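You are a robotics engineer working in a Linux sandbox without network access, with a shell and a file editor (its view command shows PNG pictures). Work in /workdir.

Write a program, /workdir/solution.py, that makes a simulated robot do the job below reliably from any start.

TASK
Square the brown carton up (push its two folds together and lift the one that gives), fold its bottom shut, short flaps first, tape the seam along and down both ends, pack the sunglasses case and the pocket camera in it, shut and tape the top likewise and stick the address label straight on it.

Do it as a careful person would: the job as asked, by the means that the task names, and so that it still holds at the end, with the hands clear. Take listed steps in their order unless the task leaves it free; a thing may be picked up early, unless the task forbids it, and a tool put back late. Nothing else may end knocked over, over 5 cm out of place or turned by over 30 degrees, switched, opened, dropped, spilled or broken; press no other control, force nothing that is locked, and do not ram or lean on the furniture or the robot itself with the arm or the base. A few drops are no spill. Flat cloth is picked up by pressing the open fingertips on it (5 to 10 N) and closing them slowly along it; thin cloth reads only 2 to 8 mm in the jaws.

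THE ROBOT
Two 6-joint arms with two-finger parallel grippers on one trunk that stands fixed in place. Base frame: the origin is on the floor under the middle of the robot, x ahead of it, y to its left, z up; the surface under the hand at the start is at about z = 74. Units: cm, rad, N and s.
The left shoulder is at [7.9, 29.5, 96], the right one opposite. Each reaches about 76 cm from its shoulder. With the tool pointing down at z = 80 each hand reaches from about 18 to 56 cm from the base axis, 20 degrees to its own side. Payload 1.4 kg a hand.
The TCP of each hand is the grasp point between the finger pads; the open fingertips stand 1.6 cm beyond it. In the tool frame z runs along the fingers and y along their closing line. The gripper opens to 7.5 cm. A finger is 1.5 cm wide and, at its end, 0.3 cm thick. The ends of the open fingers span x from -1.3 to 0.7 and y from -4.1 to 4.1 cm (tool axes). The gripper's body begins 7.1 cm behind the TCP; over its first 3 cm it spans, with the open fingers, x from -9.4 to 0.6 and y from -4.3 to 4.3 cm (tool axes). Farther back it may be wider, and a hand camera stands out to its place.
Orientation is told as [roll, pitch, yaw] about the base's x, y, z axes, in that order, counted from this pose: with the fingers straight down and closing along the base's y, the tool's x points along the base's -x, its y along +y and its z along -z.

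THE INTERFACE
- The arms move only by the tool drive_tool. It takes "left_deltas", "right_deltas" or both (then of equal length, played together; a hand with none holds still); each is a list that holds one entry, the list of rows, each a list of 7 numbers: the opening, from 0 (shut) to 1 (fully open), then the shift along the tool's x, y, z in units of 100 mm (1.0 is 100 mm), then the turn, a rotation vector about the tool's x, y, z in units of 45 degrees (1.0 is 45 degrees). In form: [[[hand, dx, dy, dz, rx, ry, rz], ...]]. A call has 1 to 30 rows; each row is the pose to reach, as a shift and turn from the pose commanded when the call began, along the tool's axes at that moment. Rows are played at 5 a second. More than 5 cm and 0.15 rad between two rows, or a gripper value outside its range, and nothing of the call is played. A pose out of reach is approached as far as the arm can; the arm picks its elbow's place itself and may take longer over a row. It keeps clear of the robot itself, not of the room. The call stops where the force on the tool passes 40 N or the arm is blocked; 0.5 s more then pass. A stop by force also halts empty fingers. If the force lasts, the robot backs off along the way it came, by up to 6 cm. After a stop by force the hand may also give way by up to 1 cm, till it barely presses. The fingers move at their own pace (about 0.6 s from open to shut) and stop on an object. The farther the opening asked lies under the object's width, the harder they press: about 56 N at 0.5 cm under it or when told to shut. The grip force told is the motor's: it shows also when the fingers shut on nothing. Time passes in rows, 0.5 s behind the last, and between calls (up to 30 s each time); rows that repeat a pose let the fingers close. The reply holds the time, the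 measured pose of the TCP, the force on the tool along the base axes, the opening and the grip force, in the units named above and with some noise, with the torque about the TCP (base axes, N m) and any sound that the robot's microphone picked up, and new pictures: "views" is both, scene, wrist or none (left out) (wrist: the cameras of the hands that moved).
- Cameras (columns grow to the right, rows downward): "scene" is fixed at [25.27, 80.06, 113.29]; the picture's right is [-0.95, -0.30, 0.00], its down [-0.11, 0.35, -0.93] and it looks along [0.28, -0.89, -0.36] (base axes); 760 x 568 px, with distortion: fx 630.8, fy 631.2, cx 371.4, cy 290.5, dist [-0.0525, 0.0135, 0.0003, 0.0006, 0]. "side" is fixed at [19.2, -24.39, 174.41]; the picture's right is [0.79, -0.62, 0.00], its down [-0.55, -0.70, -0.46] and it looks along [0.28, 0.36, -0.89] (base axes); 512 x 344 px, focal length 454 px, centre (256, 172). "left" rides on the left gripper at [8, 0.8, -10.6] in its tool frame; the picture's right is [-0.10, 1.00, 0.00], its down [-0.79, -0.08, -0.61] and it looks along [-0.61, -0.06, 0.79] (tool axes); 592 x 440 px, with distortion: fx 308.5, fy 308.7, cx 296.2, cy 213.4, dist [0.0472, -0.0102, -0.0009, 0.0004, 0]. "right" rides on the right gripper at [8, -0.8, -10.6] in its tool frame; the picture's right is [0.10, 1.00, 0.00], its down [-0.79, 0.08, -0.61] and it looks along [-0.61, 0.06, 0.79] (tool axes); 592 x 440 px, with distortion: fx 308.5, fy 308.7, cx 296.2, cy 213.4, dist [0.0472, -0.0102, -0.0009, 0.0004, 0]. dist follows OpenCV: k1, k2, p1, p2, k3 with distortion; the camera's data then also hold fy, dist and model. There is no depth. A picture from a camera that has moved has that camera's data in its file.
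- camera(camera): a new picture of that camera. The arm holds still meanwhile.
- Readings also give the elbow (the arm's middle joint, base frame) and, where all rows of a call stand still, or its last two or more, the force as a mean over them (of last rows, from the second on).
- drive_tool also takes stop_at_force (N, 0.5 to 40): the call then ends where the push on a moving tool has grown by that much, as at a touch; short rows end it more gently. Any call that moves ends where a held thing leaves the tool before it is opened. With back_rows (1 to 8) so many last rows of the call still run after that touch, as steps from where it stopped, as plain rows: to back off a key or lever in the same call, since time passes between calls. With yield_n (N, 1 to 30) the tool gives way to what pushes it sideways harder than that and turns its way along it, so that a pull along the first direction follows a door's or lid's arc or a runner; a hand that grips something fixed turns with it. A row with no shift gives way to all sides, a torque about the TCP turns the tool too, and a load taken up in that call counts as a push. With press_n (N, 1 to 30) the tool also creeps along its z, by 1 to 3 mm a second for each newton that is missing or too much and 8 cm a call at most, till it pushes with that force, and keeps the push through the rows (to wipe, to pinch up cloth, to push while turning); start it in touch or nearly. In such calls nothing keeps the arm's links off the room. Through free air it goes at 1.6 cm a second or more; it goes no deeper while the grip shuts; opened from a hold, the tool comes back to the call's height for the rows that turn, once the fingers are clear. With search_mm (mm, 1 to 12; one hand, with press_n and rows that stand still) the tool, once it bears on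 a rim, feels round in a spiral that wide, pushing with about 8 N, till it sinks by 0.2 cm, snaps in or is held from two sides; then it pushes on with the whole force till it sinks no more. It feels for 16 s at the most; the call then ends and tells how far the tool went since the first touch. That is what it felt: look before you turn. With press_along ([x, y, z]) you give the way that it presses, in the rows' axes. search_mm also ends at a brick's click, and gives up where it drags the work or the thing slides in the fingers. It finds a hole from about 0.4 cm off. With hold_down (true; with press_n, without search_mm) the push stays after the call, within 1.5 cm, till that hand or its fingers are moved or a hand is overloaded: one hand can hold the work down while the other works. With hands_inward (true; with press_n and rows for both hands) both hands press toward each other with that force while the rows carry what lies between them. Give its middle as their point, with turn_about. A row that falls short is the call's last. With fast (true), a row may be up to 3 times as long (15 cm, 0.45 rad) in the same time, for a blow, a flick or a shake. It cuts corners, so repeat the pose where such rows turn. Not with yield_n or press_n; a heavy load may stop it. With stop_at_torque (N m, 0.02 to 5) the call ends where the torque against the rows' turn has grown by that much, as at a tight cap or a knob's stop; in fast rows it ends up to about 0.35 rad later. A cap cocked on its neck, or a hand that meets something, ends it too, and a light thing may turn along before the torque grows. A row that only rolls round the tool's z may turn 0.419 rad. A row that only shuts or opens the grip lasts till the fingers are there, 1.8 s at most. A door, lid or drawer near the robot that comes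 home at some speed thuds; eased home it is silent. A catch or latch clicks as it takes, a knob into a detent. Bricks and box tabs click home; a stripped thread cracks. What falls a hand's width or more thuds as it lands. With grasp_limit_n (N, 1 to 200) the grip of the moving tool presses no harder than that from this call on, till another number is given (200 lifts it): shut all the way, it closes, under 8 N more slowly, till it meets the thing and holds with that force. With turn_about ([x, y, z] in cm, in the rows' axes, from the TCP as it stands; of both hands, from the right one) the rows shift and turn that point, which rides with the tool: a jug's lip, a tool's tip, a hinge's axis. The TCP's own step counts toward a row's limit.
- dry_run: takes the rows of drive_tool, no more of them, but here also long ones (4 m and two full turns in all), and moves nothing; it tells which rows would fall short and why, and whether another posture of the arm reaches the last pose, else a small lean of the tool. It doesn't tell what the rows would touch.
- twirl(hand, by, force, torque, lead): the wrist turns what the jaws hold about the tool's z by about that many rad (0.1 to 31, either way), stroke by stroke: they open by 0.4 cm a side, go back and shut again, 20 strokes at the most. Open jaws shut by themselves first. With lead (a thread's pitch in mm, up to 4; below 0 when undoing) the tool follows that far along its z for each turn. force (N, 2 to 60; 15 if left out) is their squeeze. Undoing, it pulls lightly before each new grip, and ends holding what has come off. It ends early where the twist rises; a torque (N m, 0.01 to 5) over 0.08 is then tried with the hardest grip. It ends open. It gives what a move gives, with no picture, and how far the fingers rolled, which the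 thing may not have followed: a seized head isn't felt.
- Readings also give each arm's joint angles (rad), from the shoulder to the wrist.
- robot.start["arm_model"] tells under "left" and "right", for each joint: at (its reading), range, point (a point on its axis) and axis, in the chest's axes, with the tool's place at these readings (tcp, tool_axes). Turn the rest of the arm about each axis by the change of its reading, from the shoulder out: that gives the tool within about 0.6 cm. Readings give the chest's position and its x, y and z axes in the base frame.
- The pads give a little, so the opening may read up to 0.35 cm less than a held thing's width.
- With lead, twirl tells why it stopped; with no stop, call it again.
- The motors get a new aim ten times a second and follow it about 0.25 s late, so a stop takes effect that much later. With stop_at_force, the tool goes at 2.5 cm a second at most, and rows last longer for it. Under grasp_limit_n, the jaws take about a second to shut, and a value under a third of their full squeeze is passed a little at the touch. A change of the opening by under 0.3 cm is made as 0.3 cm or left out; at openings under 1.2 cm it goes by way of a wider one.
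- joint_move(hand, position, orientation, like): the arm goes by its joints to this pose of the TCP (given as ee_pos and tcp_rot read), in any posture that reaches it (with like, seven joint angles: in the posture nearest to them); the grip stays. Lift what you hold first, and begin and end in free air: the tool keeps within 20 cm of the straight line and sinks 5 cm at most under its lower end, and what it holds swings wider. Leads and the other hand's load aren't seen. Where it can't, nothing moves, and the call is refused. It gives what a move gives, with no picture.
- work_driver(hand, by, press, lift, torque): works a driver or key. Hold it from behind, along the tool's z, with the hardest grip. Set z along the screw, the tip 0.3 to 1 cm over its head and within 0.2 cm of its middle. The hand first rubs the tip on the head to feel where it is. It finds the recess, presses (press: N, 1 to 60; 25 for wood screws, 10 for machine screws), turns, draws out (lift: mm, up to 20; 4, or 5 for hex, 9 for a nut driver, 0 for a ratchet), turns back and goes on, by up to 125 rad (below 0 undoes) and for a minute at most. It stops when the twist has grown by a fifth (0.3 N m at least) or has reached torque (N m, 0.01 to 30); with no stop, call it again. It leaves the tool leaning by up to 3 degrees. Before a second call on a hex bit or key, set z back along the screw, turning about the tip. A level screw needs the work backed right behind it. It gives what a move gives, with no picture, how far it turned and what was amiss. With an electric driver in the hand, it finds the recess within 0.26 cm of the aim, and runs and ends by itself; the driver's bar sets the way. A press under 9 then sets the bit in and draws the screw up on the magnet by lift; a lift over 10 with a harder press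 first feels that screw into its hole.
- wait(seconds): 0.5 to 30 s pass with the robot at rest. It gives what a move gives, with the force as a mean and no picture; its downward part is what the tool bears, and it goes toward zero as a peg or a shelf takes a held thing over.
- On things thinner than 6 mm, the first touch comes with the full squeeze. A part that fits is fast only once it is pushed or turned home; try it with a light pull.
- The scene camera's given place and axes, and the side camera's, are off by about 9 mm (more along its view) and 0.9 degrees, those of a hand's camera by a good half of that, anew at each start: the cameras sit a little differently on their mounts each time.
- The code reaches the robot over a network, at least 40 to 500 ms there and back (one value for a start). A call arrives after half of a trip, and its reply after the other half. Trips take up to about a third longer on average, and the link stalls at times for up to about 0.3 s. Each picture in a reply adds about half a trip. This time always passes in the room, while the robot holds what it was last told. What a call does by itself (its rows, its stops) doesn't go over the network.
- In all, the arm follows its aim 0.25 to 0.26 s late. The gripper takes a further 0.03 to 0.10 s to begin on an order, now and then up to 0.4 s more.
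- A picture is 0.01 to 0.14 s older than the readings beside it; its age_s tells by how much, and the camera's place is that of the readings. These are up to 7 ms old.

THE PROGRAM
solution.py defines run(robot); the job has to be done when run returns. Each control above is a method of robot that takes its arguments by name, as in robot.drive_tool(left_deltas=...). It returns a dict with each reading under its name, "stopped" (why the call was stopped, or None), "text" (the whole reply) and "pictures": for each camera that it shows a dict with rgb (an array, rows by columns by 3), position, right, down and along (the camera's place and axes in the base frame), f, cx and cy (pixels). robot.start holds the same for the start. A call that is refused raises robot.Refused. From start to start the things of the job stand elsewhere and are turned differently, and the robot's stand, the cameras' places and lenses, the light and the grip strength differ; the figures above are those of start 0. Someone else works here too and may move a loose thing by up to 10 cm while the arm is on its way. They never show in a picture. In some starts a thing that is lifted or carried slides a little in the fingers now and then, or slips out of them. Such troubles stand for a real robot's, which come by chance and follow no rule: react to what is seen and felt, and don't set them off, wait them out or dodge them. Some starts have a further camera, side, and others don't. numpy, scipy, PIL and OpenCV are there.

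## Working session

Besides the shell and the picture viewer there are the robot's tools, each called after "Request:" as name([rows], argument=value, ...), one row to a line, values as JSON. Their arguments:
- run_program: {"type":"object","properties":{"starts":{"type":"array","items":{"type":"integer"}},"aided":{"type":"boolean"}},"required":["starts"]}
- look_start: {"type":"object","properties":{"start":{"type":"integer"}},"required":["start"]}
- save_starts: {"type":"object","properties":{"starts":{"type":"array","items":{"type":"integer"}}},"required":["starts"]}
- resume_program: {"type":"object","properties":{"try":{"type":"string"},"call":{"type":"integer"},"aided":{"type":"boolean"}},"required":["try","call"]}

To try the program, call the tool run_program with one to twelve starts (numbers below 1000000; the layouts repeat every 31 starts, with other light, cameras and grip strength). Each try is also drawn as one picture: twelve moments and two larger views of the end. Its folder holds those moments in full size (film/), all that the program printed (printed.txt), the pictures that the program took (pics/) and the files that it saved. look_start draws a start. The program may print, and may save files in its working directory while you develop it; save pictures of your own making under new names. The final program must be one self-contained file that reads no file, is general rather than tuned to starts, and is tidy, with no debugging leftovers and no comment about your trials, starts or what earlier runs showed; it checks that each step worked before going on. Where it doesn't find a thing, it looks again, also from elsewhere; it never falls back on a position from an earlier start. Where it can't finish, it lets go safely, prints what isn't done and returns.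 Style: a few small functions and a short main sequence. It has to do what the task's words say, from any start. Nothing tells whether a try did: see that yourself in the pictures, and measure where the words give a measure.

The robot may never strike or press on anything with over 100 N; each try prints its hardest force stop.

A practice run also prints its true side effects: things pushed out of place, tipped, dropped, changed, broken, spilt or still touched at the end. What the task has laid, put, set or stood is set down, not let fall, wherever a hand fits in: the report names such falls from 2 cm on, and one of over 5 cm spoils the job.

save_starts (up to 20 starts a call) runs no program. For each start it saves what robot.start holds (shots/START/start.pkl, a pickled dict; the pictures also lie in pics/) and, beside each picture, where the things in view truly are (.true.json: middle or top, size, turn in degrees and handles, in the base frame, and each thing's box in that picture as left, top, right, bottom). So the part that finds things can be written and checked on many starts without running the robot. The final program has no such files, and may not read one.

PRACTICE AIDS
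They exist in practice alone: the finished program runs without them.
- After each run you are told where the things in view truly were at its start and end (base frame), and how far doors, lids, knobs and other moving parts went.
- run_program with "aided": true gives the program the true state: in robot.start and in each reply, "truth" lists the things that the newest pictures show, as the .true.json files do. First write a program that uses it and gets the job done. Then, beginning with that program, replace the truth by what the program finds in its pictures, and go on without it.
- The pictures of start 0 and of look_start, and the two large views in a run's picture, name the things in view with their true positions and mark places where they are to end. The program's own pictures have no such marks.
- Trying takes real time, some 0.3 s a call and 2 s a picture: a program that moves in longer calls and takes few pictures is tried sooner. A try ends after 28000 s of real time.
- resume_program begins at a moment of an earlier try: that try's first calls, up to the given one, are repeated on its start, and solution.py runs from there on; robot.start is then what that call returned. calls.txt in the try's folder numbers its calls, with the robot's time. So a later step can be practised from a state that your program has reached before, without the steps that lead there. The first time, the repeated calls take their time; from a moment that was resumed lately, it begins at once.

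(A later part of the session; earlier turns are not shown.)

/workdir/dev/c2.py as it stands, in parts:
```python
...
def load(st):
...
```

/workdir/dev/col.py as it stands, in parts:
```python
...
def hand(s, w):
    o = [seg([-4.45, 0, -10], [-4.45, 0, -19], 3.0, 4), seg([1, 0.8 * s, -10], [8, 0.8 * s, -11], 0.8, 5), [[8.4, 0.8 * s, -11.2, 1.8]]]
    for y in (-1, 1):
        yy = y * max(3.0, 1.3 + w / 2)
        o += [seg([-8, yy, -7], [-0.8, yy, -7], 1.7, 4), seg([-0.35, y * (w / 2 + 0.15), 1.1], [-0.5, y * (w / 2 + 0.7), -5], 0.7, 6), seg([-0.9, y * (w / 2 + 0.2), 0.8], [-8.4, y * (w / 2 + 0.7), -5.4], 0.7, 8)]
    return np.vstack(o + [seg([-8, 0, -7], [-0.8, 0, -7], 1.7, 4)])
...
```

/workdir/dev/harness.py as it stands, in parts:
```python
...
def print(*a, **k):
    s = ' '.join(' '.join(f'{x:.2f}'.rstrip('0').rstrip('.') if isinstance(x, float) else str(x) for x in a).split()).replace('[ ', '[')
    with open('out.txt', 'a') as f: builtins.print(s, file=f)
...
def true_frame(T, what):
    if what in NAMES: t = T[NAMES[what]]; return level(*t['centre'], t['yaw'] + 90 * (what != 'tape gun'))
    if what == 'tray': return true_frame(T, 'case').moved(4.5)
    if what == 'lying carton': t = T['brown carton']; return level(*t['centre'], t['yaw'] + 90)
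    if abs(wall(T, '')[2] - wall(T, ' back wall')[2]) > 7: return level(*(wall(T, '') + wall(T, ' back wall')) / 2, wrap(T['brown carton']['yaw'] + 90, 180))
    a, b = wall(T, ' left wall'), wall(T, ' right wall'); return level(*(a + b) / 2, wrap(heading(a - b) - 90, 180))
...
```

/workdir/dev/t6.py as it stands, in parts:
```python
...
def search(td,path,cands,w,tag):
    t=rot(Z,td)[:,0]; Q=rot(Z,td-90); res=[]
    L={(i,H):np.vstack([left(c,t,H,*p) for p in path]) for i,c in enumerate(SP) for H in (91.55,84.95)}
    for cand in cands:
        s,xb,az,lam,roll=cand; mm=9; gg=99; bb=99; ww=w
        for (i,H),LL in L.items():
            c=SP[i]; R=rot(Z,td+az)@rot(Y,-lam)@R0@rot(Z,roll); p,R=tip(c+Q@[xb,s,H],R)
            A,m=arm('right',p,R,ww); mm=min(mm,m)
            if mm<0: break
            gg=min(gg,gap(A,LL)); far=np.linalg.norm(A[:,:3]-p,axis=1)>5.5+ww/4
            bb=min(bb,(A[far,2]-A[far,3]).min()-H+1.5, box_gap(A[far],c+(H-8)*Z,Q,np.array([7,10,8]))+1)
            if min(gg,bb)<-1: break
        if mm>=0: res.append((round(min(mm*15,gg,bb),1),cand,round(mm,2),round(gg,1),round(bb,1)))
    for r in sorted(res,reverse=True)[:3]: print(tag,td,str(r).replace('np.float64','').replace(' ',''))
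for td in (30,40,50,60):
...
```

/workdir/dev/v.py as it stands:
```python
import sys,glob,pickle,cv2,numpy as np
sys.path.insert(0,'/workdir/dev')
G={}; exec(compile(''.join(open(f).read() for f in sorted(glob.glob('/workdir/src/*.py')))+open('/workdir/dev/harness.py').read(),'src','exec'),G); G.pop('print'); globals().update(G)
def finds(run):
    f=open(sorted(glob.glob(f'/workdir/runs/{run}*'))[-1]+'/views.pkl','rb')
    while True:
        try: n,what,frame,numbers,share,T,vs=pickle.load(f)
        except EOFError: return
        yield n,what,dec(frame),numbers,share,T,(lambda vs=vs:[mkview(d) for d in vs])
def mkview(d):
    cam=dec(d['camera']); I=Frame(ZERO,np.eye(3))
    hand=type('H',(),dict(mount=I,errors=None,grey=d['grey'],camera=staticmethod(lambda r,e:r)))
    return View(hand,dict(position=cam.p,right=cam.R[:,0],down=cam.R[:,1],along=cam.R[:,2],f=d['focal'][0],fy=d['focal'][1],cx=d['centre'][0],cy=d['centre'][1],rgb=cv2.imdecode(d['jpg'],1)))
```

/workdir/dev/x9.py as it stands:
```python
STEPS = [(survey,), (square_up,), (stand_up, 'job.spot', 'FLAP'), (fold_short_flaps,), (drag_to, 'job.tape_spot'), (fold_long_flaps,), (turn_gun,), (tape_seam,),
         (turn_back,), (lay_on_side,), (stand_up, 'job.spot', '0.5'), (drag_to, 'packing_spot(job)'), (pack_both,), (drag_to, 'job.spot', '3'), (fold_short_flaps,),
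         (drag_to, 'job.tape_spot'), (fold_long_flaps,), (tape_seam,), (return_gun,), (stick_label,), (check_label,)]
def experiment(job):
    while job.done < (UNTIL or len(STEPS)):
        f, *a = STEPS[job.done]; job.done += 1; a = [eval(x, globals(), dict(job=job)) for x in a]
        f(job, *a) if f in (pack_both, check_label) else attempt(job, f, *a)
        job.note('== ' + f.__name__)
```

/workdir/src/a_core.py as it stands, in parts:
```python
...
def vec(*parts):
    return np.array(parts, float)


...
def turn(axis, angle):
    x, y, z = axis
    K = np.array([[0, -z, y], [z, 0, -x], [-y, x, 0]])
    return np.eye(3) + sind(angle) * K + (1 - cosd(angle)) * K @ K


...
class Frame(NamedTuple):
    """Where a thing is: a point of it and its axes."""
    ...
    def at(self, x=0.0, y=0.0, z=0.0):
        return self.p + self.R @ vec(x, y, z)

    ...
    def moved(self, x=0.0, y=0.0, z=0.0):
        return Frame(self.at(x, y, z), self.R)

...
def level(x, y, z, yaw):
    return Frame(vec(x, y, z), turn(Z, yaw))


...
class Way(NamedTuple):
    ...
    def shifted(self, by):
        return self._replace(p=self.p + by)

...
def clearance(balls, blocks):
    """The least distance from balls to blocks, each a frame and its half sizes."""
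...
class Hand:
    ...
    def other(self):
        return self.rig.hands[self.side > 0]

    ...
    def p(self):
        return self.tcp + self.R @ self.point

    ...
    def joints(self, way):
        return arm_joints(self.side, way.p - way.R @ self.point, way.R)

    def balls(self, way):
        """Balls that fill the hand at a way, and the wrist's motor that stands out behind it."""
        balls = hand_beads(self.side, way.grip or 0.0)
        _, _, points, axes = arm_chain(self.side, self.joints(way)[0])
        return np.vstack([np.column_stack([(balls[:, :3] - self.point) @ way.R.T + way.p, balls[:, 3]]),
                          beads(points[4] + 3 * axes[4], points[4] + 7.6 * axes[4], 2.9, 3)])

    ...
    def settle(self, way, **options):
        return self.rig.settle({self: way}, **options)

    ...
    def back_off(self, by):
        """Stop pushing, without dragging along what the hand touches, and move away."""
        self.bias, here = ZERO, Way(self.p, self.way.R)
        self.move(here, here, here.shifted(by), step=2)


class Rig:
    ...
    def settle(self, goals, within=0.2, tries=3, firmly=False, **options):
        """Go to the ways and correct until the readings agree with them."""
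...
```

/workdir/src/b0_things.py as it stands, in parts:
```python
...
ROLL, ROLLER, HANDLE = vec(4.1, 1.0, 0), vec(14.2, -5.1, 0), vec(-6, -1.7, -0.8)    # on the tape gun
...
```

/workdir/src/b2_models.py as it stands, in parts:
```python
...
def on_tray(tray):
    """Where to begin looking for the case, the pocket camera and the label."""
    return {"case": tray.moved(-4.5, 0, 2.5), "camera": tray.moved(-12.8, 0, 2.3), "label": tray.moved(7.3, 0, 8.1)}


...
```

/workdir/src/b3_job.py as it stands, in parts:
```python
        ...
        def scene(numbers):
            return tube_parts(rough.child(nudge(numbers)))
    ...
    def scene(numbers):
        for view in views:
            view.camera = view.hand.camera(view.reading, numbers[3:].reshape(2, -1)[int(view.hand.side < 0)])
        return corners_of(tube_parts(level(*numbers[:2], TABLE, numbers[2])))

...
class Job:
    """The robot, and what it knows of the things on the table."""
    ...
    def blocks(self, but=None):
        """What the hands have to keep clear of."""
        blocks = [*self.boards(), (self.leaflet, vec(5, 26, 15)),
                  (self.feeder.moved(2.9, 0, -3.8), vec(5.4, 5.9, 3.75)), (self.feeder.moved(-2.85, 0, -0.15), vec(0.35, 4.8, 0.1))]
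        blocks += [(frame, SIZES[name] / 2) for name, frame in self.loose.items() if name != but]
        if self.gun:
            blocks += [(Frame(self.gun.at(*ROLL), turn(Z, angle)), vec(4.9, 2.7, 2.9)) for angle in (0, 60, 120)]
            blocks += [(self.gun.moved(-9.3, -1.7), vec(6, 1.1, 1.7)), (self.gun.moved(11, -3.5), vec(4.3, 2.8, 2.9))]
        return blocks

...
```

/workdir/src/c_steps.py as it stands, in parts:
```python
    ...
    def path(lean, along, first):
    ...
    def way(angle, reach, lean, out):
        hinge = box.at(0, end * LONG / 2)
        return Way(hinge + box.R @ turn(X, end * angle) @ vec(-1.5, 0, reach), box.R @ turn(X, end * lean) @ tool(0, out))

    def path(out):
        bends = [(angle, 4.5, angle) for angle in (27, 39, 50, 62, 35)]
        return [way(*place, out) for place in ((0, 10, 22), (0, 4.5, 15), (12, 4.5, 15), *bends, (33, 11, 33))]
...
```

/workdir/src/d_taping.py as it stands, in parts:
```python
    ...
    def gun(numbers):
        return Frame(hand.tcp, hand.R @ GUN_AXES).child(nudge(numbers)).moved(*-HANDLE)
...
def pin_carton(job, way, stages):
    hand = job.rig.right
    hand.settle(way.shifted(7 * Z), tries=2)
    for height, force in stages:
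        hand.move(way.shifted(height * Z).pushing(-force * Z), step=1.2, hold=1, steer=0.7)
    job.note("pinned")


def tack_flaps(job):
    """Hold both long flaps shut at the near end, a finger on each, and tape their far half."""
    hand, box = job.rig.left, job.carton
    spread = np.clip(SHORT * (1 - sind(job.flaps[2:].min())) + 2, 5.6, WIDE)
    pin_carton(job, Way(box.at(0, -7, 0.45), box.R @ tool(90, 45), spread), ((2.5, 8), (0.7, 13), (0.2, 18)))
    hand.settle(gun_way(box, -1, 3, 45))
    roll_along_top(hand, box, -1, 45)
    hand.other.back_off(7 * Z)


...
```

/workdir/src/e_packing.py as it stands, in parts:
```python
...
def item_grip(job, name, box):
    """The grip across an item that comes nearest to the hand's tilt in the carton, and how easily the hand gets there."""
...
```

```bash
cd /workdir && cat > tmp/e.py <<'EOF'
import sys; sys.path.insert(0,'/workdir/dev'); from ed import *
T='src/d_taping.py'
sub(T,'hand.settle(way.shifted(7 * Z), tries=2)','hand.settle(way.shifted((stages[0][0] + 4) * Z), tries=2)')
sub(T,'''    hand.other.back_off(7 * Z)
    withdraw''','''    hand.other.back_off(4 * Z)
    withdraw''')
sub('src/b3_job.py','''        if self.gun:
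            blocks += [(Frame(self.gun.at(*ROLL), turn(Z, angle)), vec(4.9, 2.7, 2.9)) for angle in (0, 60, 120)]
            blocks += [(self.gun.moved(-9.3, -1.7), vec(6, 1.1, 1.7)), (self.gun.moved(11, -3.5), vec(4.3, 2.8, 2.9))]
        return blocks''','''        blocks += [(Frame(self.gun.at(*ROLL), turn(Z, angle)), vec(4.9, 2.7, 2.9)) for angle in (0, 60, 120)]
        return blocks + [(self.gun.moved(-9.3, -1.7), vec(6, 1.1, 1.7)), (self.gun.moved(11, -3.5), vec(4.3, 2.8, 2.9))]''')
sub('dev/mock','if job.leaflet: s.low','if job.leaflet and not H.load: s.low')
EOF
python3 tmp/e.py; cd dev; cat > g7.py <<'EOF'
from v import *
import col
for n in (0,5,9,10,11,23):
    st=pickle.load(open(f'/workdir/shots/{n}/start.pkl','rb')); T=col.scene(n)['T']; job=Job(type('R',(),dict(start=st)))
    t=true_frame(T,'tray'); job.tray=level(*t.p[:2],74.6,t.yaw); job.loose=on_tray(job.tray); job.feeder=job.loose['label']; job.gun=job.gun_board=job.leaflet=level(0,200,0,0); h=job.rig.right
    print(n,'tray',job.tray.p,round(job.tray.yaw),'cam',job.loose['camera'].p)
    for name in ('case','camera'):
        w,e=item_grip(job,name,level(38,8,84.5,35)); B=job.loose[name].R.T@w.R
        print('  ',name,round(e,1),'z',B[:,2],'x',B[:,0],*h.joints(w.shifted(3*Z)),[round(clearance(h.balls(w),[b]),1) for b in job.blocks(name)[3:-5]])
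        del job.loose[name]
EOF
python3 g7.py | sed 's/np.float64//g'
```

```text
0 tray [ 59.72 -14.67  74.6 ] -174 cam [ 72.45 -13.33  76.9 ]
   case -1.1 z [-0.26 -0.34 -0.9 ] x [-0.09  0.94 -0.33] [13.99 75.24  9.71 76.45 17.62 81.94] 0.7400177330895303 [(1.1), (0.5), (1.5), (-0.3)]
   camera -2.0 z [-0.6   0.34 -0.72] x [-0.22 -0.94 -0.26] [ 17.48  79.16  12.21  52.59 -27.09 -99.86] 1.1703277788926698 [(5.7), (5.0), (2.7)]
5 tray [ 44.57 -19.34  74.6 ] -164 cam [ 56.88 -15.81  76.9 ]
   case 1.6 z [-0.   -0.22 -0.97] x [-0.   -0.97  0.22] [  4.86  49.91  61.39  71.25  12.75 -78.57] 28.91971503746541 [(3.3), (2.6), (0.9), (1.0)]
   camera 1.4 z [-0.14 -0.22 -0.96] x [ 0.03 -0.97  0.22] [  6.19  63.83  36.29  74.24  14.17 -79.98] 10.263789965250567 [(10.1), (9.4), (6.9)]
9 tray [ 53.64 -26.17  74.6 ] 172 cam [ 66.32 -27.96  76.9 ]
   case 1.6 z [-0.   -0.22 -0.97] x [-0.   -0.97  0.22] [ -5.72  65.74  31.09  82.64  12.99 -92.34] 7.550167037231603 [(3.3), (2.6), (0.9), (1.0)]
   camera 0.5 z [-0.27 -0.22 -0.94] x [ 0.06 -0.97  0.22] [ -5.8   76.15  13.15  74.23  12.38 -92.17] 1.3573154177548474 [(9.1), (8.4), (5.9)]
10 tray [ 56.98 -19.6   74.6 ] -89 cam [56.76 -6.8  76.9 ]
   case 0.3 z [ 0.    0.34 -0.94] x [-0.   -0.94 -0.34] [ 16.94  56.18  46.18  58.35  -5.39 -15.02] 16.534324339848183 [(3.6), (3.0), (0.9), (1.1)]
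   camera 0.3 z [ 0.    0.34 -0.94] x [-0.   -0.94 -0.34] [ 25.45  67.43  25.76  68.48  -8.14 -23.14] 5.191752127699374 [(11.3), (10.6), (8.1)]
11 tray [ 55.46 -23.79  74.6 ] -93 cam [ 56.13 -11.01  76.9 ]
   case 0.6 z [ 0.    0.19 -0.98] x [-0.   -0.98 -0.19] [ 11.9   61.61  34.94  72.82  -2.81 -14.64] 9.518483019344217 [(3.7), (3.1), (1.0), (1.1)]
   camera 0.5 z [-0.14  0.19 -0.97] x [-0.03 -0.98 -0.19] [ 17.83  68.37  23.31  75.18   3.43 -22.  ] 4.254594349569942 [(10.1), (9.4), (6.9)]
23 tray [ 52.23 -17.99  74.6 ] -166 cam [ 64.65 -14.89  76.9 ]
   case 0.8 z [-0.14  0.22 -0.96] x [0.03 0.97 0.22] [ 24.01  61.62  39.2   73.59 -14.19  79.78] 11.961383923250708 [(2.1), (1.5), (1.1), (0.2)]
   camera -0.3 z [-0.38  0.34 -0.86] x [-0.14 -0.94 -0.31] [ 16.58  62.96  37.43  56.5  -21.03 -92.52] 10.91452655374772 [(7.5), (6.8), (4.5)]
```

```bash
cd /workdir && dev/mk x9.py && dev/mock 8 10 | cut -c1-150 && python3 -m pyflakes solution.py 2>&1 | head
```

```text
calls 532 seconds 927.6
fold_long_flaps r.reach 1 8:0.2@1279
grip_gun l.things 2 8:-0.1@1372 10:-0.1@1372
release_gun l.things 2 8:-1.5@1384 10:-1.5@1384
pin_carton r.reach 1 8:0.1@1519
lay_strip r.reach 1 8:0.1@1541
python3.13: No module named pyflakes
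```

Request:
run_program(starts=[31,54,41,39,35,45,50,56,53,36,59,49], aided=true)

```text
start 31: the program ran to its end; ended at 307 s after 192 calls; force stops 0; side effects: none; picture: runs/070_start31/film.png
truly, at the start (base frame, cm): brown carton middle [47.4, 25.4, 74.2], turned -90.0 degrees; sunglasses case middle [64.2, -14.2, 77.1], turned 96.0 degrees; brown carton inside top [42.9, 25.4, 81.3], turned -90.0 degrees; pocket camera middle [72.4, -13.3, 76.9], turned 96.0 degrees; address label middle [52.4, -15.5, 82.7], turned 96.0 degrees; brown carton front bottom flap middle [38.7, 25.4, 74.2], turned to 0.0 degrees (shut 90.0, open 0.0); brown carton left bottom flap middle [39.1, 28.4, 74.8], turned to 0.0 degrees (shut 90.0, open 0.0); brown carton back bottom flap middle [38.7, 11.4, 75.1], turned to 0.0 degrees (shut 90.0, open 0.0); brown carton left wall middle [47.4, 28.4, 74.8], turned to 2.0 degrees (shut 90.0, open 0.0); brown carton back wall middle [47.4, 11.4, 75.1], turned to 178.0 degrees (shut 90.0, open 0.0); brown carton left top flap middle [55.6, 28.4, 74.8], turned to 0.0 degrees (shut 90.0, open 0.0); brown carton front top flap middle [56.0, 25.4, 74.2], turned to 0.0 degrees (shut 90.0, open 0.0); brown carton back top flap middle [56.0, 11.4, 75.1], turned to 0.0 degrees (shut 90.0, open 0.0); brown carton right top flap middle [55.6, 8.4, 74.4], turned to -0.0 degrees (shut 90.0, open 0.0); blue tape gun middle [51.2, 46.6, 78.1], turned 6.0 degrees; label feeder middle [49.9, -15.8, 78.9], turned 96.0 degrees
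truly, at the end (base frame, cm): brown carton middle [31.5, 0.9, 86.1], turned -83.0 degrees; sunglasses case middle [64.2, -14.2, 77.1], turned 96.0 degrees; brown carton inside top [38.6, 1.7, 90.6], turned -83.0 degrees; pocket camera middle [72.4, -13.3, 76.9], turned 96.0 degrees; address label middle [52.4, -15.5, 82.7], turned 96.0 degrees; brown carton left bottom flap middle [37.4, 11.7, 94.4], turned to 2.6 degrees (shut 90.0, open 0.0); brown carton front bottom flap middle [31.6, 0.9, 94.8], turned to 1.1 degrees (shut 90.0, open 0.0); brown carton right bottom flap middle [39.8, -8.4, 94.4], turned to -0.0 degrees (shut 90.0, open 0.0); brown carton left wall middle [37.4, 11.8, 86.1], turned to 90.1 degrees (shut 90.0, open 0.0); brown carton right wall middle [39.8, -8.4, 86.1], turned to 90.1 degrees (shut 90.0, open 0.0); brown carton back bottom flap middle [45.7, 2.6, 94.8], turned to 0.7 degrees (shut 90.0, open 0.0); brown carton left top flap middle [37.4, 11.8, 77.9], turned to 0.0 degrees (shut 90.0, open 0.0); brown carton back wall middle [45.8, 2.6, 86.1], turned to 89.9 degrees (shut 90.0, open 0.0); brown carton front top flap middle [31.5, 0.9, 77.5], turned to 0.7 degrees (shut 90.0, open 0.0); brown carton right top flap middle [39.8, -8.3, 77.9], turned to 1.4 degrees (shut 90.0, open 0.0); label feeder middle [49.9, -15.8, 78.9], turned 96.0 degrees
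truly, parts that move: brown carton front bottom flap turns from 90 (shut) to 0 (open) degrees: 0 at the start, 0 to 1.4 on the way, 1.1 at the end; brown carton left bottom flap turns from 90 (shut) to 0 (open) degrees: 0 at the start, 0 to 14.6 on the way, 2.6 at the end; brown carton back bottom flap turns from 90 (shut) to 0 (open) degrees: 0 at the start, -6.2 to 0.7 on the way, 0.7 at the end; brown carton left wall turns from 90 (shut) to 0 (open) degrees: 2 at the start, 2 to 135 on the way, 90.1 at the end; brown carton back wall turns from 90 (shut) to 0 (open) degrees: 178 at the start, 45 to 178 on the way, 89.9 at the end; brown carton left top flap turns from 90 (shut) to 0 (open) degrees: 0 at the start, 0 to 0 on the way, 0 at the end; brown carton front top flap turns from 90 (shut) to 0 (open) degrees: 0 at the start, 0 to 3.2 on the way, 0.7 at the end; brown carton back top flap turns from 90 (shut) to 0 (open) degrees: 0 at the start, 0 to 0.3 on the way, 0.3 at the end

start 54: the program ran to its end; ended at 377 s after 230 calls; force stops 0; side effects: none; picture: runs/070_start54/film.png
truly, at the start (base frame, cm): brown carton middle [51.2, 27.0, 74.2], turned -80.0 degrees; sunglasses case middle [56.6, -16.9, 77.1], turned 104.0 degrees; brown carton inside top [46.8, 26.2, 81.3], turned -80.0 degrees; pocket camera middle [64.6, -14.9, 76.9], turned 104.0 degrees; address label middle [45.1, -19.8, 82.7], turned 104.0 degrees; brown carton left bottom flap middle [42.6, 28.5, 74.8], turned to 0.0 degrees (shut 90.0, open 0.0); brown carton front bottom flap middle [42.7, 25.4, 74.2], turned to 0.0 degrees (shut 90.0, open 0.0); brown carton back bottom flap middle [45.3, 11.7, 75.1], turned to 0.0 degrees (shut 90.0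, open 0.0); brown carton right bottom flap middle [46.2, 8.8, 74.4], turned to -0.0 degrees (shut 90.0, open 0.0); brown carton left wall middle [50.7, 30.0, 74.8], turned to 2.0 degrees (shut 90.0, open 0.0); brown carton back wall middle [53.7, 13.2, 75.1], turned to 178.0 degrees (shut 90.0, open 0.0); brown carton right wall middle [54.3, 10.3, 74.4], turned to 2.0 degrees (shut 90.0, open 0.0); label feeder middle [42.6, -20.5, 78.9], turned 104.0 degrees; brown carton left top flap middle [58.8, 31.5, 74.8], turned to 0.0 degrees (shut 90.0, open 0.0); brown carton front top flap middle [59.7, 28.6, 74.2], turned to 0.0 degrees (shut 90.0, open 0.0); brown carton back top flap middle [62.2, 14.8, 75.1], turned to 0.0 degrees (shut 90.0, open 0.0)
truly, at the end (base frame, cm): brown carton middle [30.4, 7.6, 86.1], turned -86.0 degrees; sunglasses case middle [56.6, -16.9, 77.1], turned 104.0 degrees; brown carton inside top [37.5, 8.1, 90.6], turned -86.0 degrees; pocket camera middle [64.6, -14.9, 76.9], turned 104.0 degrees; address label middle [45.1, -19.8, 82.7], turned 104.0 degrees; brown carton front bottom flap middle [30.4, 7.6, 94.8], turned to 1.0 degrees (shut 90.0, open 0.0); brown carton left bottom flap middle [36.9, 16.4, 94.0], turned to 27.2 degrees (shut 90.0, open 0.0); brown carton right bottom flap middle [38.3, -2.2, 94.4], turned to 0.1 degrees (shut 90.0, open 0.0); brown carton left wall middle [36.8, 18.1, 86.1], turned to 88.4 degrees (shut 90.0, open 0.0); brown carton back bottom flap middle [44.7, 8.3, 94.8], turned to 0.6 degrees (shut 90.0, open 0.0); brown carton right wall middle [38.3, -2.2, 86.1], turned to 88.4 degrees (shut 90.0, open 0.0); brown carton back wall middle [44.7, 8.3, 86.1], turned to 91.6 degrees (shut 90.0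, open 0.0); brown carton front top flap middle [30.4, 7.6, 77.5], turned to 0.8 degrees (shut 90.0, open 0.0); brown carton left top flap middle [36.8, 18.1, 77.9], turned to 0.0 degrees (shut 90.0, open 0.0); label feeder middle [42.6, -20.5, 78.9], turned 104.0 degrees; brown carton right top flap middle [38.3, -2.2, 77.9], turned to -0.1 degrees (shut 90.0, open 0.0)
truly, parts that move: brown carton left bottom flap turns from 90 (shut) to 0 (open) degrees: 0 at the start, 0 to 59.1 on the way, 27.2 at the end; brown carton front bottom flap turns from 90 (shut) to 0 (open) degrees: 0 at the start, 0 to 1.1 on the way, 1 at the end; brown carton back bottom flap turns from 90 (shut) to 0 (open) degrees: 0 at the start, -5.6 to 0.6 on the way, 0.6 at the end; brown carton right bottom flap turns from 90 (shut) to 0 (open) degrees: -0 at the start, -0.1 to 13.7 on the way, 0.1 at the end; brown carton left wall turns from 90 (shut) to 0 (open) degrees: 2 at the start, 2 to 135 on the way, 88.4 at the end; brown carton back wall turns from 90 (shut) to 0 (open) degrees: 178 at the start, 45 to 178 on the way, 91.6 at the end; brown carton right wall turns from 90 (shut) to 0 (open) degrees: 2 at the start, 2 to 135 on the way, 88.4 at the end; brown carton left top flap turns from 90 (shut) to 0 (open) degrees: 0 at the start, 0 to 0 on the way, 0 at the end

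start 41: the program ran to its end; ended at 349 s after 210 calls; force stops 0; side effects: none; picture: runs/070_start41/film.png
truly, at the start (base frame, cm): brown carton middle [53.3, 24.8, 74.2], turned -79.0 degrees; sunglasses case middle [56.9, -15.1, 77.1], turned -179.0 degrees; brown carton inside top [48.9, 24.0, 81.3], turned -79.0 degrees; pocket camera middle [56.8, -6.8, 76.9], turned -179.0 degrees; address label middle [57.1, -26.9, 82.7], turned -179.0 degrees; brown carton left bottom flap middle [44.6, 26.3, 74.8], turned to 0.0 degrees (shut 90.0, open 0.0); brown carton front bottom flap middle [44.8, 23.2, 74.2], turned to 0.0 degrees (shut 90.0, open 0.0); brown carton back bottom flap middle [47.4, 9.5, 75.1], turned to 0.0 degrees (shut 90.0, open 0.0); brown carton left wall middle [52.7, 27.8, 74.8], turned to 2.0 degrees (shut 90.0, open 0.0); brown carton right bottom flap middle [48.3, 6.6, 74.4], turned to -0.0 degrees (shut 90.0, open 0.0); brown carton back wall middle [55.8, 11.1, 75.1], turned to 178.0 degrees (shut 90.0, open 0.0); brown carton right wall middle [56.4, 8.1, 74.4], turned to 2.0 degrees (shut 90.0, open 0.0); brown carton left top flap middle [60.8, 29.3, 74.8], turned to 0.0 degrees (shut 90.0, open 0.0); brown carton front top flap middle [61.8, 26.4, 74.2], turned to 0.0 degrees (shut 90.0, open 0.0); label feeder middle [57.2, -29.5, 78.9], turned -179.0 degrees; brown carton back top flap middle [64.3, 12.7, 75.1], turned to 0.0 degrees (shut 90.0, open 0.0)
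truly, at the end (base frame, cm): brown carton middle [35.8, 5.0, 86.1], turned -80.0 degrees; sunglasses case middle [56.9, -15.1, 77.1], turned -179.0 degrees; brown carton inside top [42.8, 6.2, 90.6], turned -80.0 degrees; pocket camera middle [56.8, -6.8, 76.9], turned -179.0 degrees; address label middle [57.1, -26.9, 82.7], turned -179.0 degrees; brown carton front bottom flap middle [35.9, 5.0, 94.8], turned to 1.2 degrees (shut 90.0, open 0.0); brown carton left bottom flap middle [41.1, 16.1, 94.4], turned to 1.3 degrees (shut 90.0, open 0.0); brown carton right bottom flap middle [44.6, -3.9, 94.4], turned to -0.1 degrees (shut 90.0, open 0.0); brown carton left wall middle [41.1, 16.2, 86.1], turned to 89.4 degrees (shut 90.0, open 0.0); brown carton back bottom flap middle [49.9, 7.4, 94.8], turned to 0.7 degrees (shut 90.0, open 0.0); brown carton right wall middle [44.7, -3.9, 86.1], turned to 89.4 degrees (shut 90.0, open 0.0); brown carton front top flap middle [35.8, 5.0, 77.5], turned to 0.3 degrees (shut 90.0, open 0.0); brown carton left top flap middle [41.1, 16.2, 77.9], turned to 0.0 degrees (shut 90.0, open 0.0); brown carton back wall middle [50.0, 7.4, 86.1], turned to 90.6 degrees (shut 90.0, open 0.0); brown carton right top flap middle [44.6, -3.7, 77.9], turned to 1.9 degrees (shut 90.0, open 0.0); brown carton back top flap middle [49.9, 7.4, 77.5], turned to 0.1 degrees (shut 90.0, open 0.0)
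truly, parts that move: brown carton left bottom flap turns from 90 (shut) to 0 (open) degrees: 0 at the start, -0.7 to 13.8 on the way, 1.3 at the end; brown carton front bottom flap turns from 90 (shut) to 0 (open) degrees: 0 at the start, 0 to 1.4 on the way, 1.2 at the end; brown carton back bottom flap turns from 90 (shut) to 0 (open) degrees: 0 at the start, -5.9 to 8.7 on the way, 0.7 at the end; brown carton left wall turns from 90 (shut) to 0 (open) degrees: 2 at the start, 2 to 135 on the way, 89.4 at the end; brown carton right bottom flap turns from 90 (shut) to 0 (open) degrees: -0 at the start, -0.1 to -0 on the way, -0.1 at the end; brown carton back wall turns from 90 (shut) to 0 (open) degrees: 178 at the start, 45 to 178 on the way, 90.6 at the end; brown carton right wall turns from 90 (shut) to 0 (open) degrees: 2 at the start, 2 to 135 on the way, 89.4 at the end; brown carton left top flap turns from 90 (shut) to 0 (open) degrees: 0 at the start, 0 to 0 on the way, 0 at the end

start 39: the program ran to its end; ended at 345 s after 207 calls; force stops 0; side effects: none; picture: runs/070_start39/film.png
truly, at the start (base frame, cm): brown carton middle [53.0, 26.6, 74.2], turned -109.0 degrees; sunglasses case middle [49.9, -12.2, 77.1], turned -88.0 degrees; brown carton inside top [48.8, 28.0, 81.3], turned -109.0 degrees; pocket camera middle [41.6, -12.4, 76.9], turned -88.0 degrees; address label middle [61.7, -11.8, 82.7], turned -88.0 degrees; brown carton back bottom flap middle [40.3, 16.1, 75.1], turned to 0.0 degrees (shut 90.0, open 0.0); brown carton right bottom flap middle [39.8, 13.1, 74.4], turned to -0.0 degrees (shut 90.0, open 0.0); brown carton back wall middle [48.5, 13.3, 75.1], turned to 178.0 degrees (shut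 90.0, open 0.0); brown carton front bottom flap middle [44.8, 29.3, 74.2], turned to 0.0 degrees (shut 90.0, open 0.0); brown carton left bottom flap middle [46.2, 32.1, 74.8], turned to 0.0 degrees (shut 90.0, open 0.0); brown carton back top flap middle [56.7, 10.5, 75.1], turned to 0.0 degrees (shut 90.0, open 0.0); brown carton right top flap middle [55.4, 7.8, 74.4], turned to -0.0 degrees (shut 90.0, open 0.0); brown carton left wall middle [54.0, 29.4, 74.8], turned to 2.0 degrees (shut 90.0, open 0.0); brown carton front top flap middle [61.2, 23.8, 74.2], turned to 0.0 degrees (shut 90.0, open 0.0); brown carton left top flap middle [61.8, 26.8, 74.8], turned to 0.0 degrees (shut 90.0, open 0.0)
truly, at the end (base frame, cm): brown carton middle [35.7, 8.0, 86.1], turned -90.0 degrees; sunglasses case middle [49.9, -12.2, 77.1], turned -88.0 degrees; brown carton inside top [42.9, 7.9, 90.6], turned -90.0 degrees; pocket camera middle [41.6, -12.4, 76.9], turned -88.0 degrees; address label middle [61.7, -11.8, 82.7], turned -88.0 degrees; brown carton front bottom flap middle [35.7, 8.0, 94.8], turned to -1.4 degrees (shut 90.0, open 0.0); brown carton left bottom flap middle [43.0, 16.5, 94.0], turned to 26.0 degrees (shut 90.0, open 0.0); brown carton right bottom flap middle [42.8, -2.3, 94.4], turned to 0.3 degrees (shut 90.0, open 0.0); brown carton left wall middle [43.0, 18.1, 86.1], turned to 89.6 degrees (shut 90.0, open 0.0); brown carton back bottom flap middle [50.2, 7.8, 94.8], turned to -1.5 degrees (shut 90.0, open 0.0); brown carton right wall middle [42.9, -2.3, 86.1], turned to 89.6 degrees (shut 90.0, open 0.0); brown carton front top flap middle [35.8, 8.0, 77.5], turned to 1.3 degrees (shut 90.0, open 0.0); brown carton back wall middle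 [50.1, 7.8, 86.1], turned to 90.4 degrees (shut 90.0, open 0.0); brown carton left top flap middle [43.0, 18.1, 77.9], turned to 0.0 degrees (shut 90.0, open 0.0); brown carton right top flap middle [42.8, -2.2, 77.9], turned to 1.1 degrees (shut 90.0, open 0.0); brown carton back top flap middle [50.1, 7.8, 77.5], turned to 0.3 degrees (shut 90.0, open 0.0)
truly, parts that move: brown carton back bottom flap turns from 90 (shut) to 0 (open) degrees: 0 at the start, -7.1 to 0.6 on the way, -1.5 at the end; brown carton right bottom flap turns from 90 (shut) to 0 (open) degrees: -0 at the start, -0.1 to 11.4 on the way, 0.3 at the end; brown carton back wall turns from 90 (shut) to 0 (open) degrees: 178 at the start, 45 to 178 on the way, 90.4 at the end; brown carton front bottom flap turns from 90 (shut) to 0 (open) degrees: 0 at the start, -6.5 to 0.6 on the way, -1.4 at the end; brown carton left bottom flap turns from 90 (shut) to 0 (open) degrees: 0 at the start, 0 to 55.6 on the way, 26 at the end; brown carton back top flap turns from 90 (shut) to 0 (open) degrees: 0 at the start, 0 to 0.3 on the way, 0.3 at the end; brown carton right top flap turns from 90 (shut) to 0 (open) degrees: -0 at the start, -0 to 1.7 on the way, 1.1 at the end; brown carton left wall turns from 90 (shut) to 0 (open) degrees: 2 at the start, 2 to 135 on the way, 89.6 at the end

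start 35: the program ran to its end; ended at 340 s after 206 calls; force stops 0; side effects: none; picture: runs/070_start35/film.png
truly, at the start (base frame, cm): brown carton middle [48.3, 29.8, 74.2], turned -84.0 degrees; sunglasses case middle [47.9, -11.4, 77.1], turned -92.0 degrees; brown carton inside top [43.9, 29.4, 81.3], turned -84.0 degrees; pocket camera middle [39.6, -11.0, 76.9], turned -92.0 degrees; address label middle [59.7, -11.9, 82.7], turned -92.0 degrees; brown carton front bottom flap middle [39.7, 28.9, 74.2], turned to 0.0 degrees (shut 90.0, open 0.0); brown carton back bottom flap middle [41.2, 15.0, 75.1], turned to 0.0 degrees (shut 90.0, open 0.0); brown carton left bottom flap middle [39.8, 32.0, 74.8], turned to 0.0 degrees (shut 90.0, open 0.0); brown carton back wall middle [49.8, 15.9, 75.1], turned to 178.0 degrees (shut 90.0, open 0.0); brown carton left wall middle [48.0, 32.8, 74.8], turned to 2.0 degrees (shut 90.0, open 0.0); brown carton right wall middle [50.1, 12.9, 74.4], turned to 2.0 degrees (shut 90.0, open 0.0); brown carton left top flap middle [56.2, 33.7, 74.8], turned to 0.0 degrees (shut 90.0, open 0.0); brown carton front top flap middle [56.9, 30.8, 74.2], turned to 0.0 degrees (shut 90.0, open 0.0); brown carton back top flap middle [58.4, 16.8, 75.1], turned to 0.0 degrees (shut 90.0, open 0.0); brown carton right top flap middle [58.3, 13.8, 74.4], turned to -0.0 degrees (shut 90.0, open 0.0); blue tape gun middle [51.6, 52.3, 78.1], turned -3.0 degrees
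truly, at the end (base frame, cm): brown carton middle [30.6, 9.0, 86.1], turned -87.0 degrees; sunglasses case middle [47.9, -11.4, 77.1], turned -92.0 degrees; brown carton inside top [37.8, 9.4, 90.6], turned -87.0 degrees; pocket camera middle [39.6, -11.0, 76.9], turned -92.0 degrees; address label middle [59.7, -11.9, 82.7], turned -92.0 degrees; brown carton front bottom flap middle [30.5, 9.0, 94.8], turned to -1.4 degrees (shut 90.0, open 0.0); brown carton left bottom flap middle [37.3, 18.0, 94.0], turned to 27.2 degrees (shut 90.0, open 0.0); brown carton right bottom flap middle [38.4, -0.7, 94.4], turned to 0.2 degrees (shut 90.0, open 0.0); brown carton left wall middle [37.2, 19.6, 86.1], turned to 90.0 degrees (shut 90.0, open 0.0); brown carton back bottom flap middle [45.0, 9.9, 94.8], turned to -0.0 degrees (shut 90.0, open 0.0); brown carton right wall middle [38.4, -0.7, 86.1], turned to 90.0 degrees (shut 90.0, open 0.0); brown carton back wall middle [45.0, 9.9, 86.1], turned to 90.0 degrees (shut 90.0, open 0.0); brown carton front top flap middle [30.7, 9.0, 77.5], turned to 0.8 degrees (shut 90.0, open 0.0); brown carton left top flap middle [37.2, 19.6, 77.9], turned to 0.0 degrees (shut 90.0, open 0.0); brown carton right top flap middle [38.4, -0.7, 77.9], turned to 1.1 degrees (shut 90.0, open 0.0); brown carton back top flap middle [45.0, 9.9, 77.5], turned to 0.0 degrees (shut 90.0, open 0.0)
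truly, parts that move: brown carton front bottom flap turns from 90 (shut) to 0 (open) degrees: 0 at the start, -2.7 to 1.2 on the way, -1.4 at the end; brown carton back bottom flap turns from 90 (shut) to 0 (open) degrees: 0 at the start, -5.9 to 0 on the way, -0 at the end; brown carton left bottom flap turns from 90 (shut) to 0 (open) degrees: 0 at the start, 0 to 57.9 on the way, 27.2 at the end; brown carton back wall turns from 90 (shut) to 0 (open) degrees: 178 at the start, 45 to 178 on the way, 90 at the end; brown carton left wall turns from 90 (shut) to 0 (open) degrees: 2 at the start, 2 to 135 on the way, 90 at the end; brown carton right wall turns from 90 (shut) to 0 (open) degrees: 2 at the start, 2 to 135 on the way, 90 at the end; brown carton left top flap turns from 90 (shut) to 0 (open) degrees: 0 at the start, 0 to 0 on the way, 0 at the end; brown carton front top flap turns from 90 (shut) to 0 (open) degrees: 0 at the start, 0 to 3 on the way, 0.8 at the end

start 45: the program ran to its end; ended at 332 s after 194 calls; force stops 0; side effects: none; picture: runs/070_start45/film.png
truly, at the start (base frame, cm): brown carton middle [51.9, 15.9, 74.2], turned -91.0 degrees; sunglasses case middle [50.3, -18.1, 77.1], turned -93.0 degrees; brown carton inside top [47.4, 16.0, 81.3], turned -91.0 degrees; pocket camera middle [42.0, -17.7, 76.9], turned -93.0 degrees; address label middle [62.1, -18.6, 82.7], turned -93.0 degrees; brown carton front bottom flap middle [43.2, 16.0, 74.2], turned to 0.0 degrees (shut 90.0, open 0.0); brown carton back bottom flap middle [43.1, 2.0, 75.1], turned to 0.0 degrees (shut 90.0, open 0.0); brown carton left bottom flap middle [43.7, 19.0, 74.8], turned to 0.0 degrees (shut 90.0, open 0.0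); brown carton right bottom flap middle [43.4, -1.0, 74.4], turned to -0.0 degrees (shut 90.0, open 0.0); brown carton left wall middle [51.9, 18.9, 74.8], turned to 2.0 degrees (shut 90.0, open 0.0); brown carton back wall middle [51.7, 1.9, 75.1], turned to 178.0 degrees (shut 90.0, open 0.0); brown carton right wall middle [51.7, -1.1, 74.4], turned to 2.0 degrees (shut 90.0, open 0.0); brown carton left top flap middle [60.2, 18.8, 74.8], turned to 0.0 degrees (shut 90.0, open 0.0); brown carton front top flap middle [60.5, 15.8, 74.2], turned to 0.0 degrees (shut 90.0, open 0.0); blue tape gun middle [48.8, 36.2, 78.1], turned -3.0 degrees; brown carton back top flap middle [60.3, 1.8, 75.1], turned to 0.0 degrees (shut 90.0, open 0.0)
truly, at the end (base frame, cm): brown carton middle [31.4, 0.3, 86.1], turned -83.0 degrees; sunglasses case middle [50.3, -18.1, 77.1], turned -93.0 degrees; brown carton inside top [38.5, 1.2, 90.6], turned -83.0 degrees; pocket camera middle [42.0, -17.7, 76.9], turned -93.0 degrees; address label middle [62.1, -18.6, 82.7], turned -93.0 degrees; brown carton left bottom flap middle [37.3, 11.2, 94.4], turned to 1.5 degrees (shut 90.0, open 0.0); brown carton front bottom flap middle [31.5, 0.3, 94.8], turned to 0.8 degrees (shut 90.0, open 0.0); brown carton right bottom flap middle [39.7, -8.9, 94.4], turned to -0.1 degrees (shut 90.0, open 0.0); brown carton left wall middle [37.3, 11.3, 86.1], turned to 89.9 degrees (shut 90.0, open 0.0); brown carton right wall middle [39.8, -8.9, 86.1], turned to 89.9 degrees (shut 90.0, open 0.0); brown carton back bottom flap middle [45.7, 2.0, 94.8], turned to -0.7 degrees (shut 90.0, open 0.0); brown carton left top flap middle [37.3, 11.3, 77.9], turned to 0.0 degrees (shut 90.0, open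 0.0); brown carton back wall middle [45.7, 2.0, 86.1], turned to 90.1 degrees (shut 90.0, open 0.0); brown carton right top flap middle [39.7, -8.8, 77.9], turned to 1.6 degrees (shut 90.0, open 0.0); brown carton front top flap middle [31.4, 0.3, 77.5], turned to 0.7 degrees (shut 90.0, open 0.0); brown carton back top flap middle [45.7, 2.0, 77.5], turned to 0.1 degrees (shut 90.0, open 0.0)
truly, parts that move: brown carton front bottom flap turns from 90 (shut) to 0 (open) degrees: 0 at the start, -0.1 to 0.9 on the way, 0.8 at the end; brown carton back bottom flap turns from 90 (shut) to 0 (open) degrees: 0 at the start, -14 to 1 on the way, -0.7 at the end; brown carton left bottom flap turns from 90 (shut) to 0 (open) degrees: 0 at the start, 0 to 13.4 on the way, 1.5 at the end; brown carton right bottom flap turns from 90 (shut) to 0 (open) degrees: -0 at the start, -0.1 to -0 on the way, -0.1 at the end; brown carton left wall turns from 90 (shut) to 0 (open) degrees: 2 at the start, 2 to 135 on the way, 89.9 at the end; brown carton back wall turns from 90 (shut) to 0 (open) degrees: 178 at the start, 45 to 178 on the way, 90.1 at the end; brown carton right wall turns from 90 (shut) to 0 (open) degrees: 2 at the start, 2 to 135 on the way, 89.9 at the end; brown carton left top flap turns from 90 (shut) to 0 (open) degrees: 0 at the start, 0 to 0 on the way, 0 at the end

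start 50: the program ran to its end; ended at 393 s after 218 calls; force stops 0; side effects: none; picture: runs/070_start50/film.png
truly, at the start (base frame, cm): brown carton middle [39.9, 15.4, 74.2], turned -96.0 degrees; sunglasses case middle [42.2, -23.9, 77.1], turned -172.0 degrees; brown carton inside top [35.5, 15.8, 81.3], turned -96.0 degrees; pocket camera middle [41.0, -15.6, 76.9], turned -172.0 degrees; address label middle [43.9, -35.5, 82.7], turned -172.0 degrees; brown carton left bottom flap middle [32.0, 19.2, 74.8], turned to 0.0 degrees (shut 90.0, open 0.0); brown carton right bottom flap middle [30.0, -0.7, 74.4], turned to -0.0 degrees (shut 90.0, open 0.0); brown carton front bottom flap middle [31.3, 16.2, 74.2], turned to 0.0 degrees (shut 90.0, open 0.0); brown carton right wall middle [38.2, -1.6, 74.4], turned to 2.0 degrees (shut 90.0, open 0.0); brown carton back bottom flap middle [29.9, 2.3, 75.1], turned to 0.0 degrees (shut 90.0, open 0.0); brown carton left wall middle [40.2, 18.3, 74.8], turned to 2.0 degrees (shut 90.0, open 0.0); brown carton back wall middle [38.5, 1.4, 75.1], turned to 178.0 degrees (shut 90.0, open 0.0); brown carton right top flap middle [46.4, -2.4, 74.4], turned to -0.0 degrees (shut 90.0, open 0.0); lost property board middle [42.8, -28.3, 74.6], turned -172.0 degrees; brown carton back top flap middle [47.1, 0.6, 75.1], turned to 0.0 degrees (shut 90.0, open 0.0); brown carton left top flap middle [48.4, 17.5, 74.8], turned to 0.0 degrees (shut 90.0, open 0.0)
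truly, at the end (base frame, cm): brown carton middle [31.5, -3.0, 86.1], turned -78.0 degrees; sunglasses case middle [42.2, -23.9, 77.1], turned -172.0 degrees; brown carton inside top [38.5, -1.6, 90.6], turned -78.0 degrees; pocket camera middle [41.0, -15.6, 76.9], turned -172.0 degrees; address label middle [43.9, -35.5, 82.7], turned -172.0 degrees; brown carton front bottom flap middle [31.5, -3.0, 94.8], turned to 1.0 degrees (shut 90.0, open 0.0); brown carton left bottom flap middle [36.5, 8.0, 94.4], turned to 1.4 degrees (shut 90.0, open 0.0); brown carton right bottom flap middle [40.6, -11.8, 94.4], turned to -0.1 degrees (shut 90.0, open 0.0); brown carton left wall middle [36.5, 8.1, 86.1], turned to 87.4 degrees (shut 90.0, open 0.0); brown carton right wall middle [40.6, -11.8, 86.1], turned to 87.4 degrees (shut 90.0, open 0.0); brown carton back bottom flap middle [45.9, -0.6, 94.8], turned to -4.6 degrees (shut 90.0, open 0.0); brown carton left top flap middle [36.5, 8.1, 77.9], turned to 0.1 degrees (shut 90.0, open 0.0); brown carton front top flap middle [31.5, -3.0, 77.5], turned to 0.8 degrees (shut 90.0, open 0.0); brown carton back wall middle [45.7, -0.7, 86.1], turned to 92.6 degrees (shut 90.0, open 0.0); brown carton right top flap middle [40.6, -11.7, 77.9], turned to 1.7 degrees (shut 90.0, open 0.0); lost property board middle [42.8, -28.3, 74.6], turned -172.0 degrees
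truly, parts that move: brown carton left bottom flap turns from 90 (shut) to 0 (open) degrees: 0 at the start, 0 to 13.4 on the way, 1.4 at the end; brown carton right bottom flap turns from 90 (shut) to 0 (open) degrees: -0 at the start, -0.1 to -0 on the way, -0.1 at the end; brown carton front bottom flap turns from 90 (shut) to 0 (open) degrees: 0 at the start, 0 to 1.1 on the way, 1 at the end; brown carton right wall turns from 90 (shut) to 0 (open) degrees: 2 at the start, 2 to 135 on the way, 87.4 at the end; brown carton back bottom flap turns from 90 (shut) to 0 (open) degrees: 0 at the start, -23.3 to 1.4 on the way, -4.6 at the end; brown carton left wall turns from 90 (shut) to 0 (open) degrees: 2 at the start, 2 to 135 on the way, 87.4 at the end; brown carton back wall turns from 90 (shut) to 0 (open) degrees: 178 at the start, 45 to 178 on the way, 92.6 at the end; brown carton right top flap turns from 90 (shut) to 0 (open) degrees: -0 at the start, -0 to 1.8 on the way, 1.7 at the end

start 56: the program ran to its end; ended at 510 s after 323 calls; force stops 0; side effects: none; picture: runs/070_start56/film.png
truly, at the start (base frame, cm): brown carton middle [42.3, 9.9, 74.2], turned -91.0 degrees; sunglasses case middle [52.4, -28.2, 77.1], turned 91.0 degrees; brown carton inside top [37.8, 10.0, 81.3], turned -91.0 degrees; pocket camera middle [60.7, -28.0, 76.9], turned 91.0 degrees; address label middle [40.6, -28.5, 82.7], turned 91.0 degrees; brown carton front bottom flap middle [33.7, 10.1, 74.2], turned to 0.0 degrees (shut 90.0, open 0.0); brown carton left bottom flap middle [34.1, 13.1, 74.8], turned to 0.0 degrees (shut 90.0, open 0.0); brown carton back bottom flap middle [33.4, -3.9, 75.1], turned to 0.0 degrees (shut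 90.0, open 0.0); brown carton right bottom flap middle [33.7, -6.9, 74.4], turned to -0.0 degrees (shut 90.0, open 0.0); brown carton left wall middle [42.4, 12.9, 74.8], turned to 2.0 degrees (shut 90.0, open 0.0); brown carton back wall middle [42.0, -4.1, 75.1], turned to 178.0 degrees (shut 90.0, open 0.0); brown carton right wall middle [41.9, -7.1, 74.4], turned to 2.0 degrees (shut 90.0, open 0.0); label feeder middle [38.0, -28.6, 78.9], turned 91.0 degrees; brown carton left top flap middle [50.6, 12.7, 74.8], turned to 0.0 degrees (shut 90.0, open 0.0); brown carton front top flap middle [50.9, 9.7, 74.2], turned to 0.0 degrees (shut 90.0, open 0.0); brown carton back top flap middle [50.6, -4.3, 75.1], turned to 0.0 degrees (shut 90.0, open 0.0)
truly, at the end (base frame, cm): brown carton middle [30.0, -2.0, 86.1], turned -78.0 degrees; sunglasses case middle [52.4, -28.2, 77.1], turned 91.0 degrees; brown carton inside top [37.0, -0.6, 90.6], turned -78.0 degrees; pocket camera middle [60.7, -28.0, 76.9], turned 91.0 degrees; address label middle [40.6, -28.5, 82.7], turned 91.0 degrees; brown carton left bottom flap middle [35.3, 7.5, 94.0], turned to 27.3 degrees (shut 90.0, open 0.0); brown carton front bottom flap middle [30.0, -2.0, 94.8], turned to 0.4 degrees (shut 90.0, open 0.0); brown carton right bottom flap middle [39.1, -10.9, 94.4], turned to 0.2 degrees (shut 90.0, open 0.0); brown carton left wall middle [35.0, 9.1, 86.1], turned to 87.1 degrees (shut 90.0, open 0.0); brown carton right wall middle [39.1, -10.9, 86.1], turned to 87.1 degrees (shut 90.0, open 0.0); brown carton back bottom flap middle [44.4, 0.2, 94.8], turned to -3.8 degrees (shut 90.0, open 0.0); brown carton left top flap middle [35.0, 9.1, 77.9], turned to 0.3 degrees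 (shut 90.0, open 0.0); brown carton front top flap middle [30.0, -2.0, 77.5], turned to 0.7 degrees (shut 90.0, open 0.0); brown carton back wall middle [44.2, 0.2, 86.1], turned to 92.9 degrees (shut 90.0, open 0.0); brown carton right top flap middle [39.1, -10.9, 77.9], turned to -0.2 degrees (shut 90.0, open 0.0); label feeder middle [38.0, -28.6, 78.9], turned 91.0 degrees
truly, parts that move: brown carton front bottom flap turns from 90 (shut) to 0 (open) degrees: 0 at the start, 0 to 0.4 on the way, 0.4 at the end; brown carton left bottom flap turns from 90 (shut) to 0 (open) degrees: 0 at the start, 0 to 58.9 on the way, 27.3 at the end; brown carton back bottom flap turns from 90 (shut) to 0 (open) degrees: 0 at the start, -23.5 to 2.3 on the way, -3.8 at the end; brown carton right bottom flap turns from 90 (shut) to 0 (open) degrees: -0 at the start, -0 to 13.7 on the way, 0.2 at the end; brown carton left wall turns from 90 (shut) to 0 (open) degrees: 2 at the start, 2 to 135 on the way, 87.1 at the end; brown carton back wall turns from 90 (shut) to 0 (open) degrees: 178 at the start, 45 to 178 on the way, 92.9 at the end; brown carton right wall turns from 90 (shut) to 0 (open) degrees: 2 at the start, 2 to 135 on the way, 87.1 at the end; brown carton left top flap turns from 90 (shut) to 0 (open) degrees: 0 at the start, 0 to 0.3 on the way, 0.3 at the end

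start 53: the program ran to its end; ended at 437 s after 268 calls; force stops 0; side effects: none; picture: runs/070_start53/film.png
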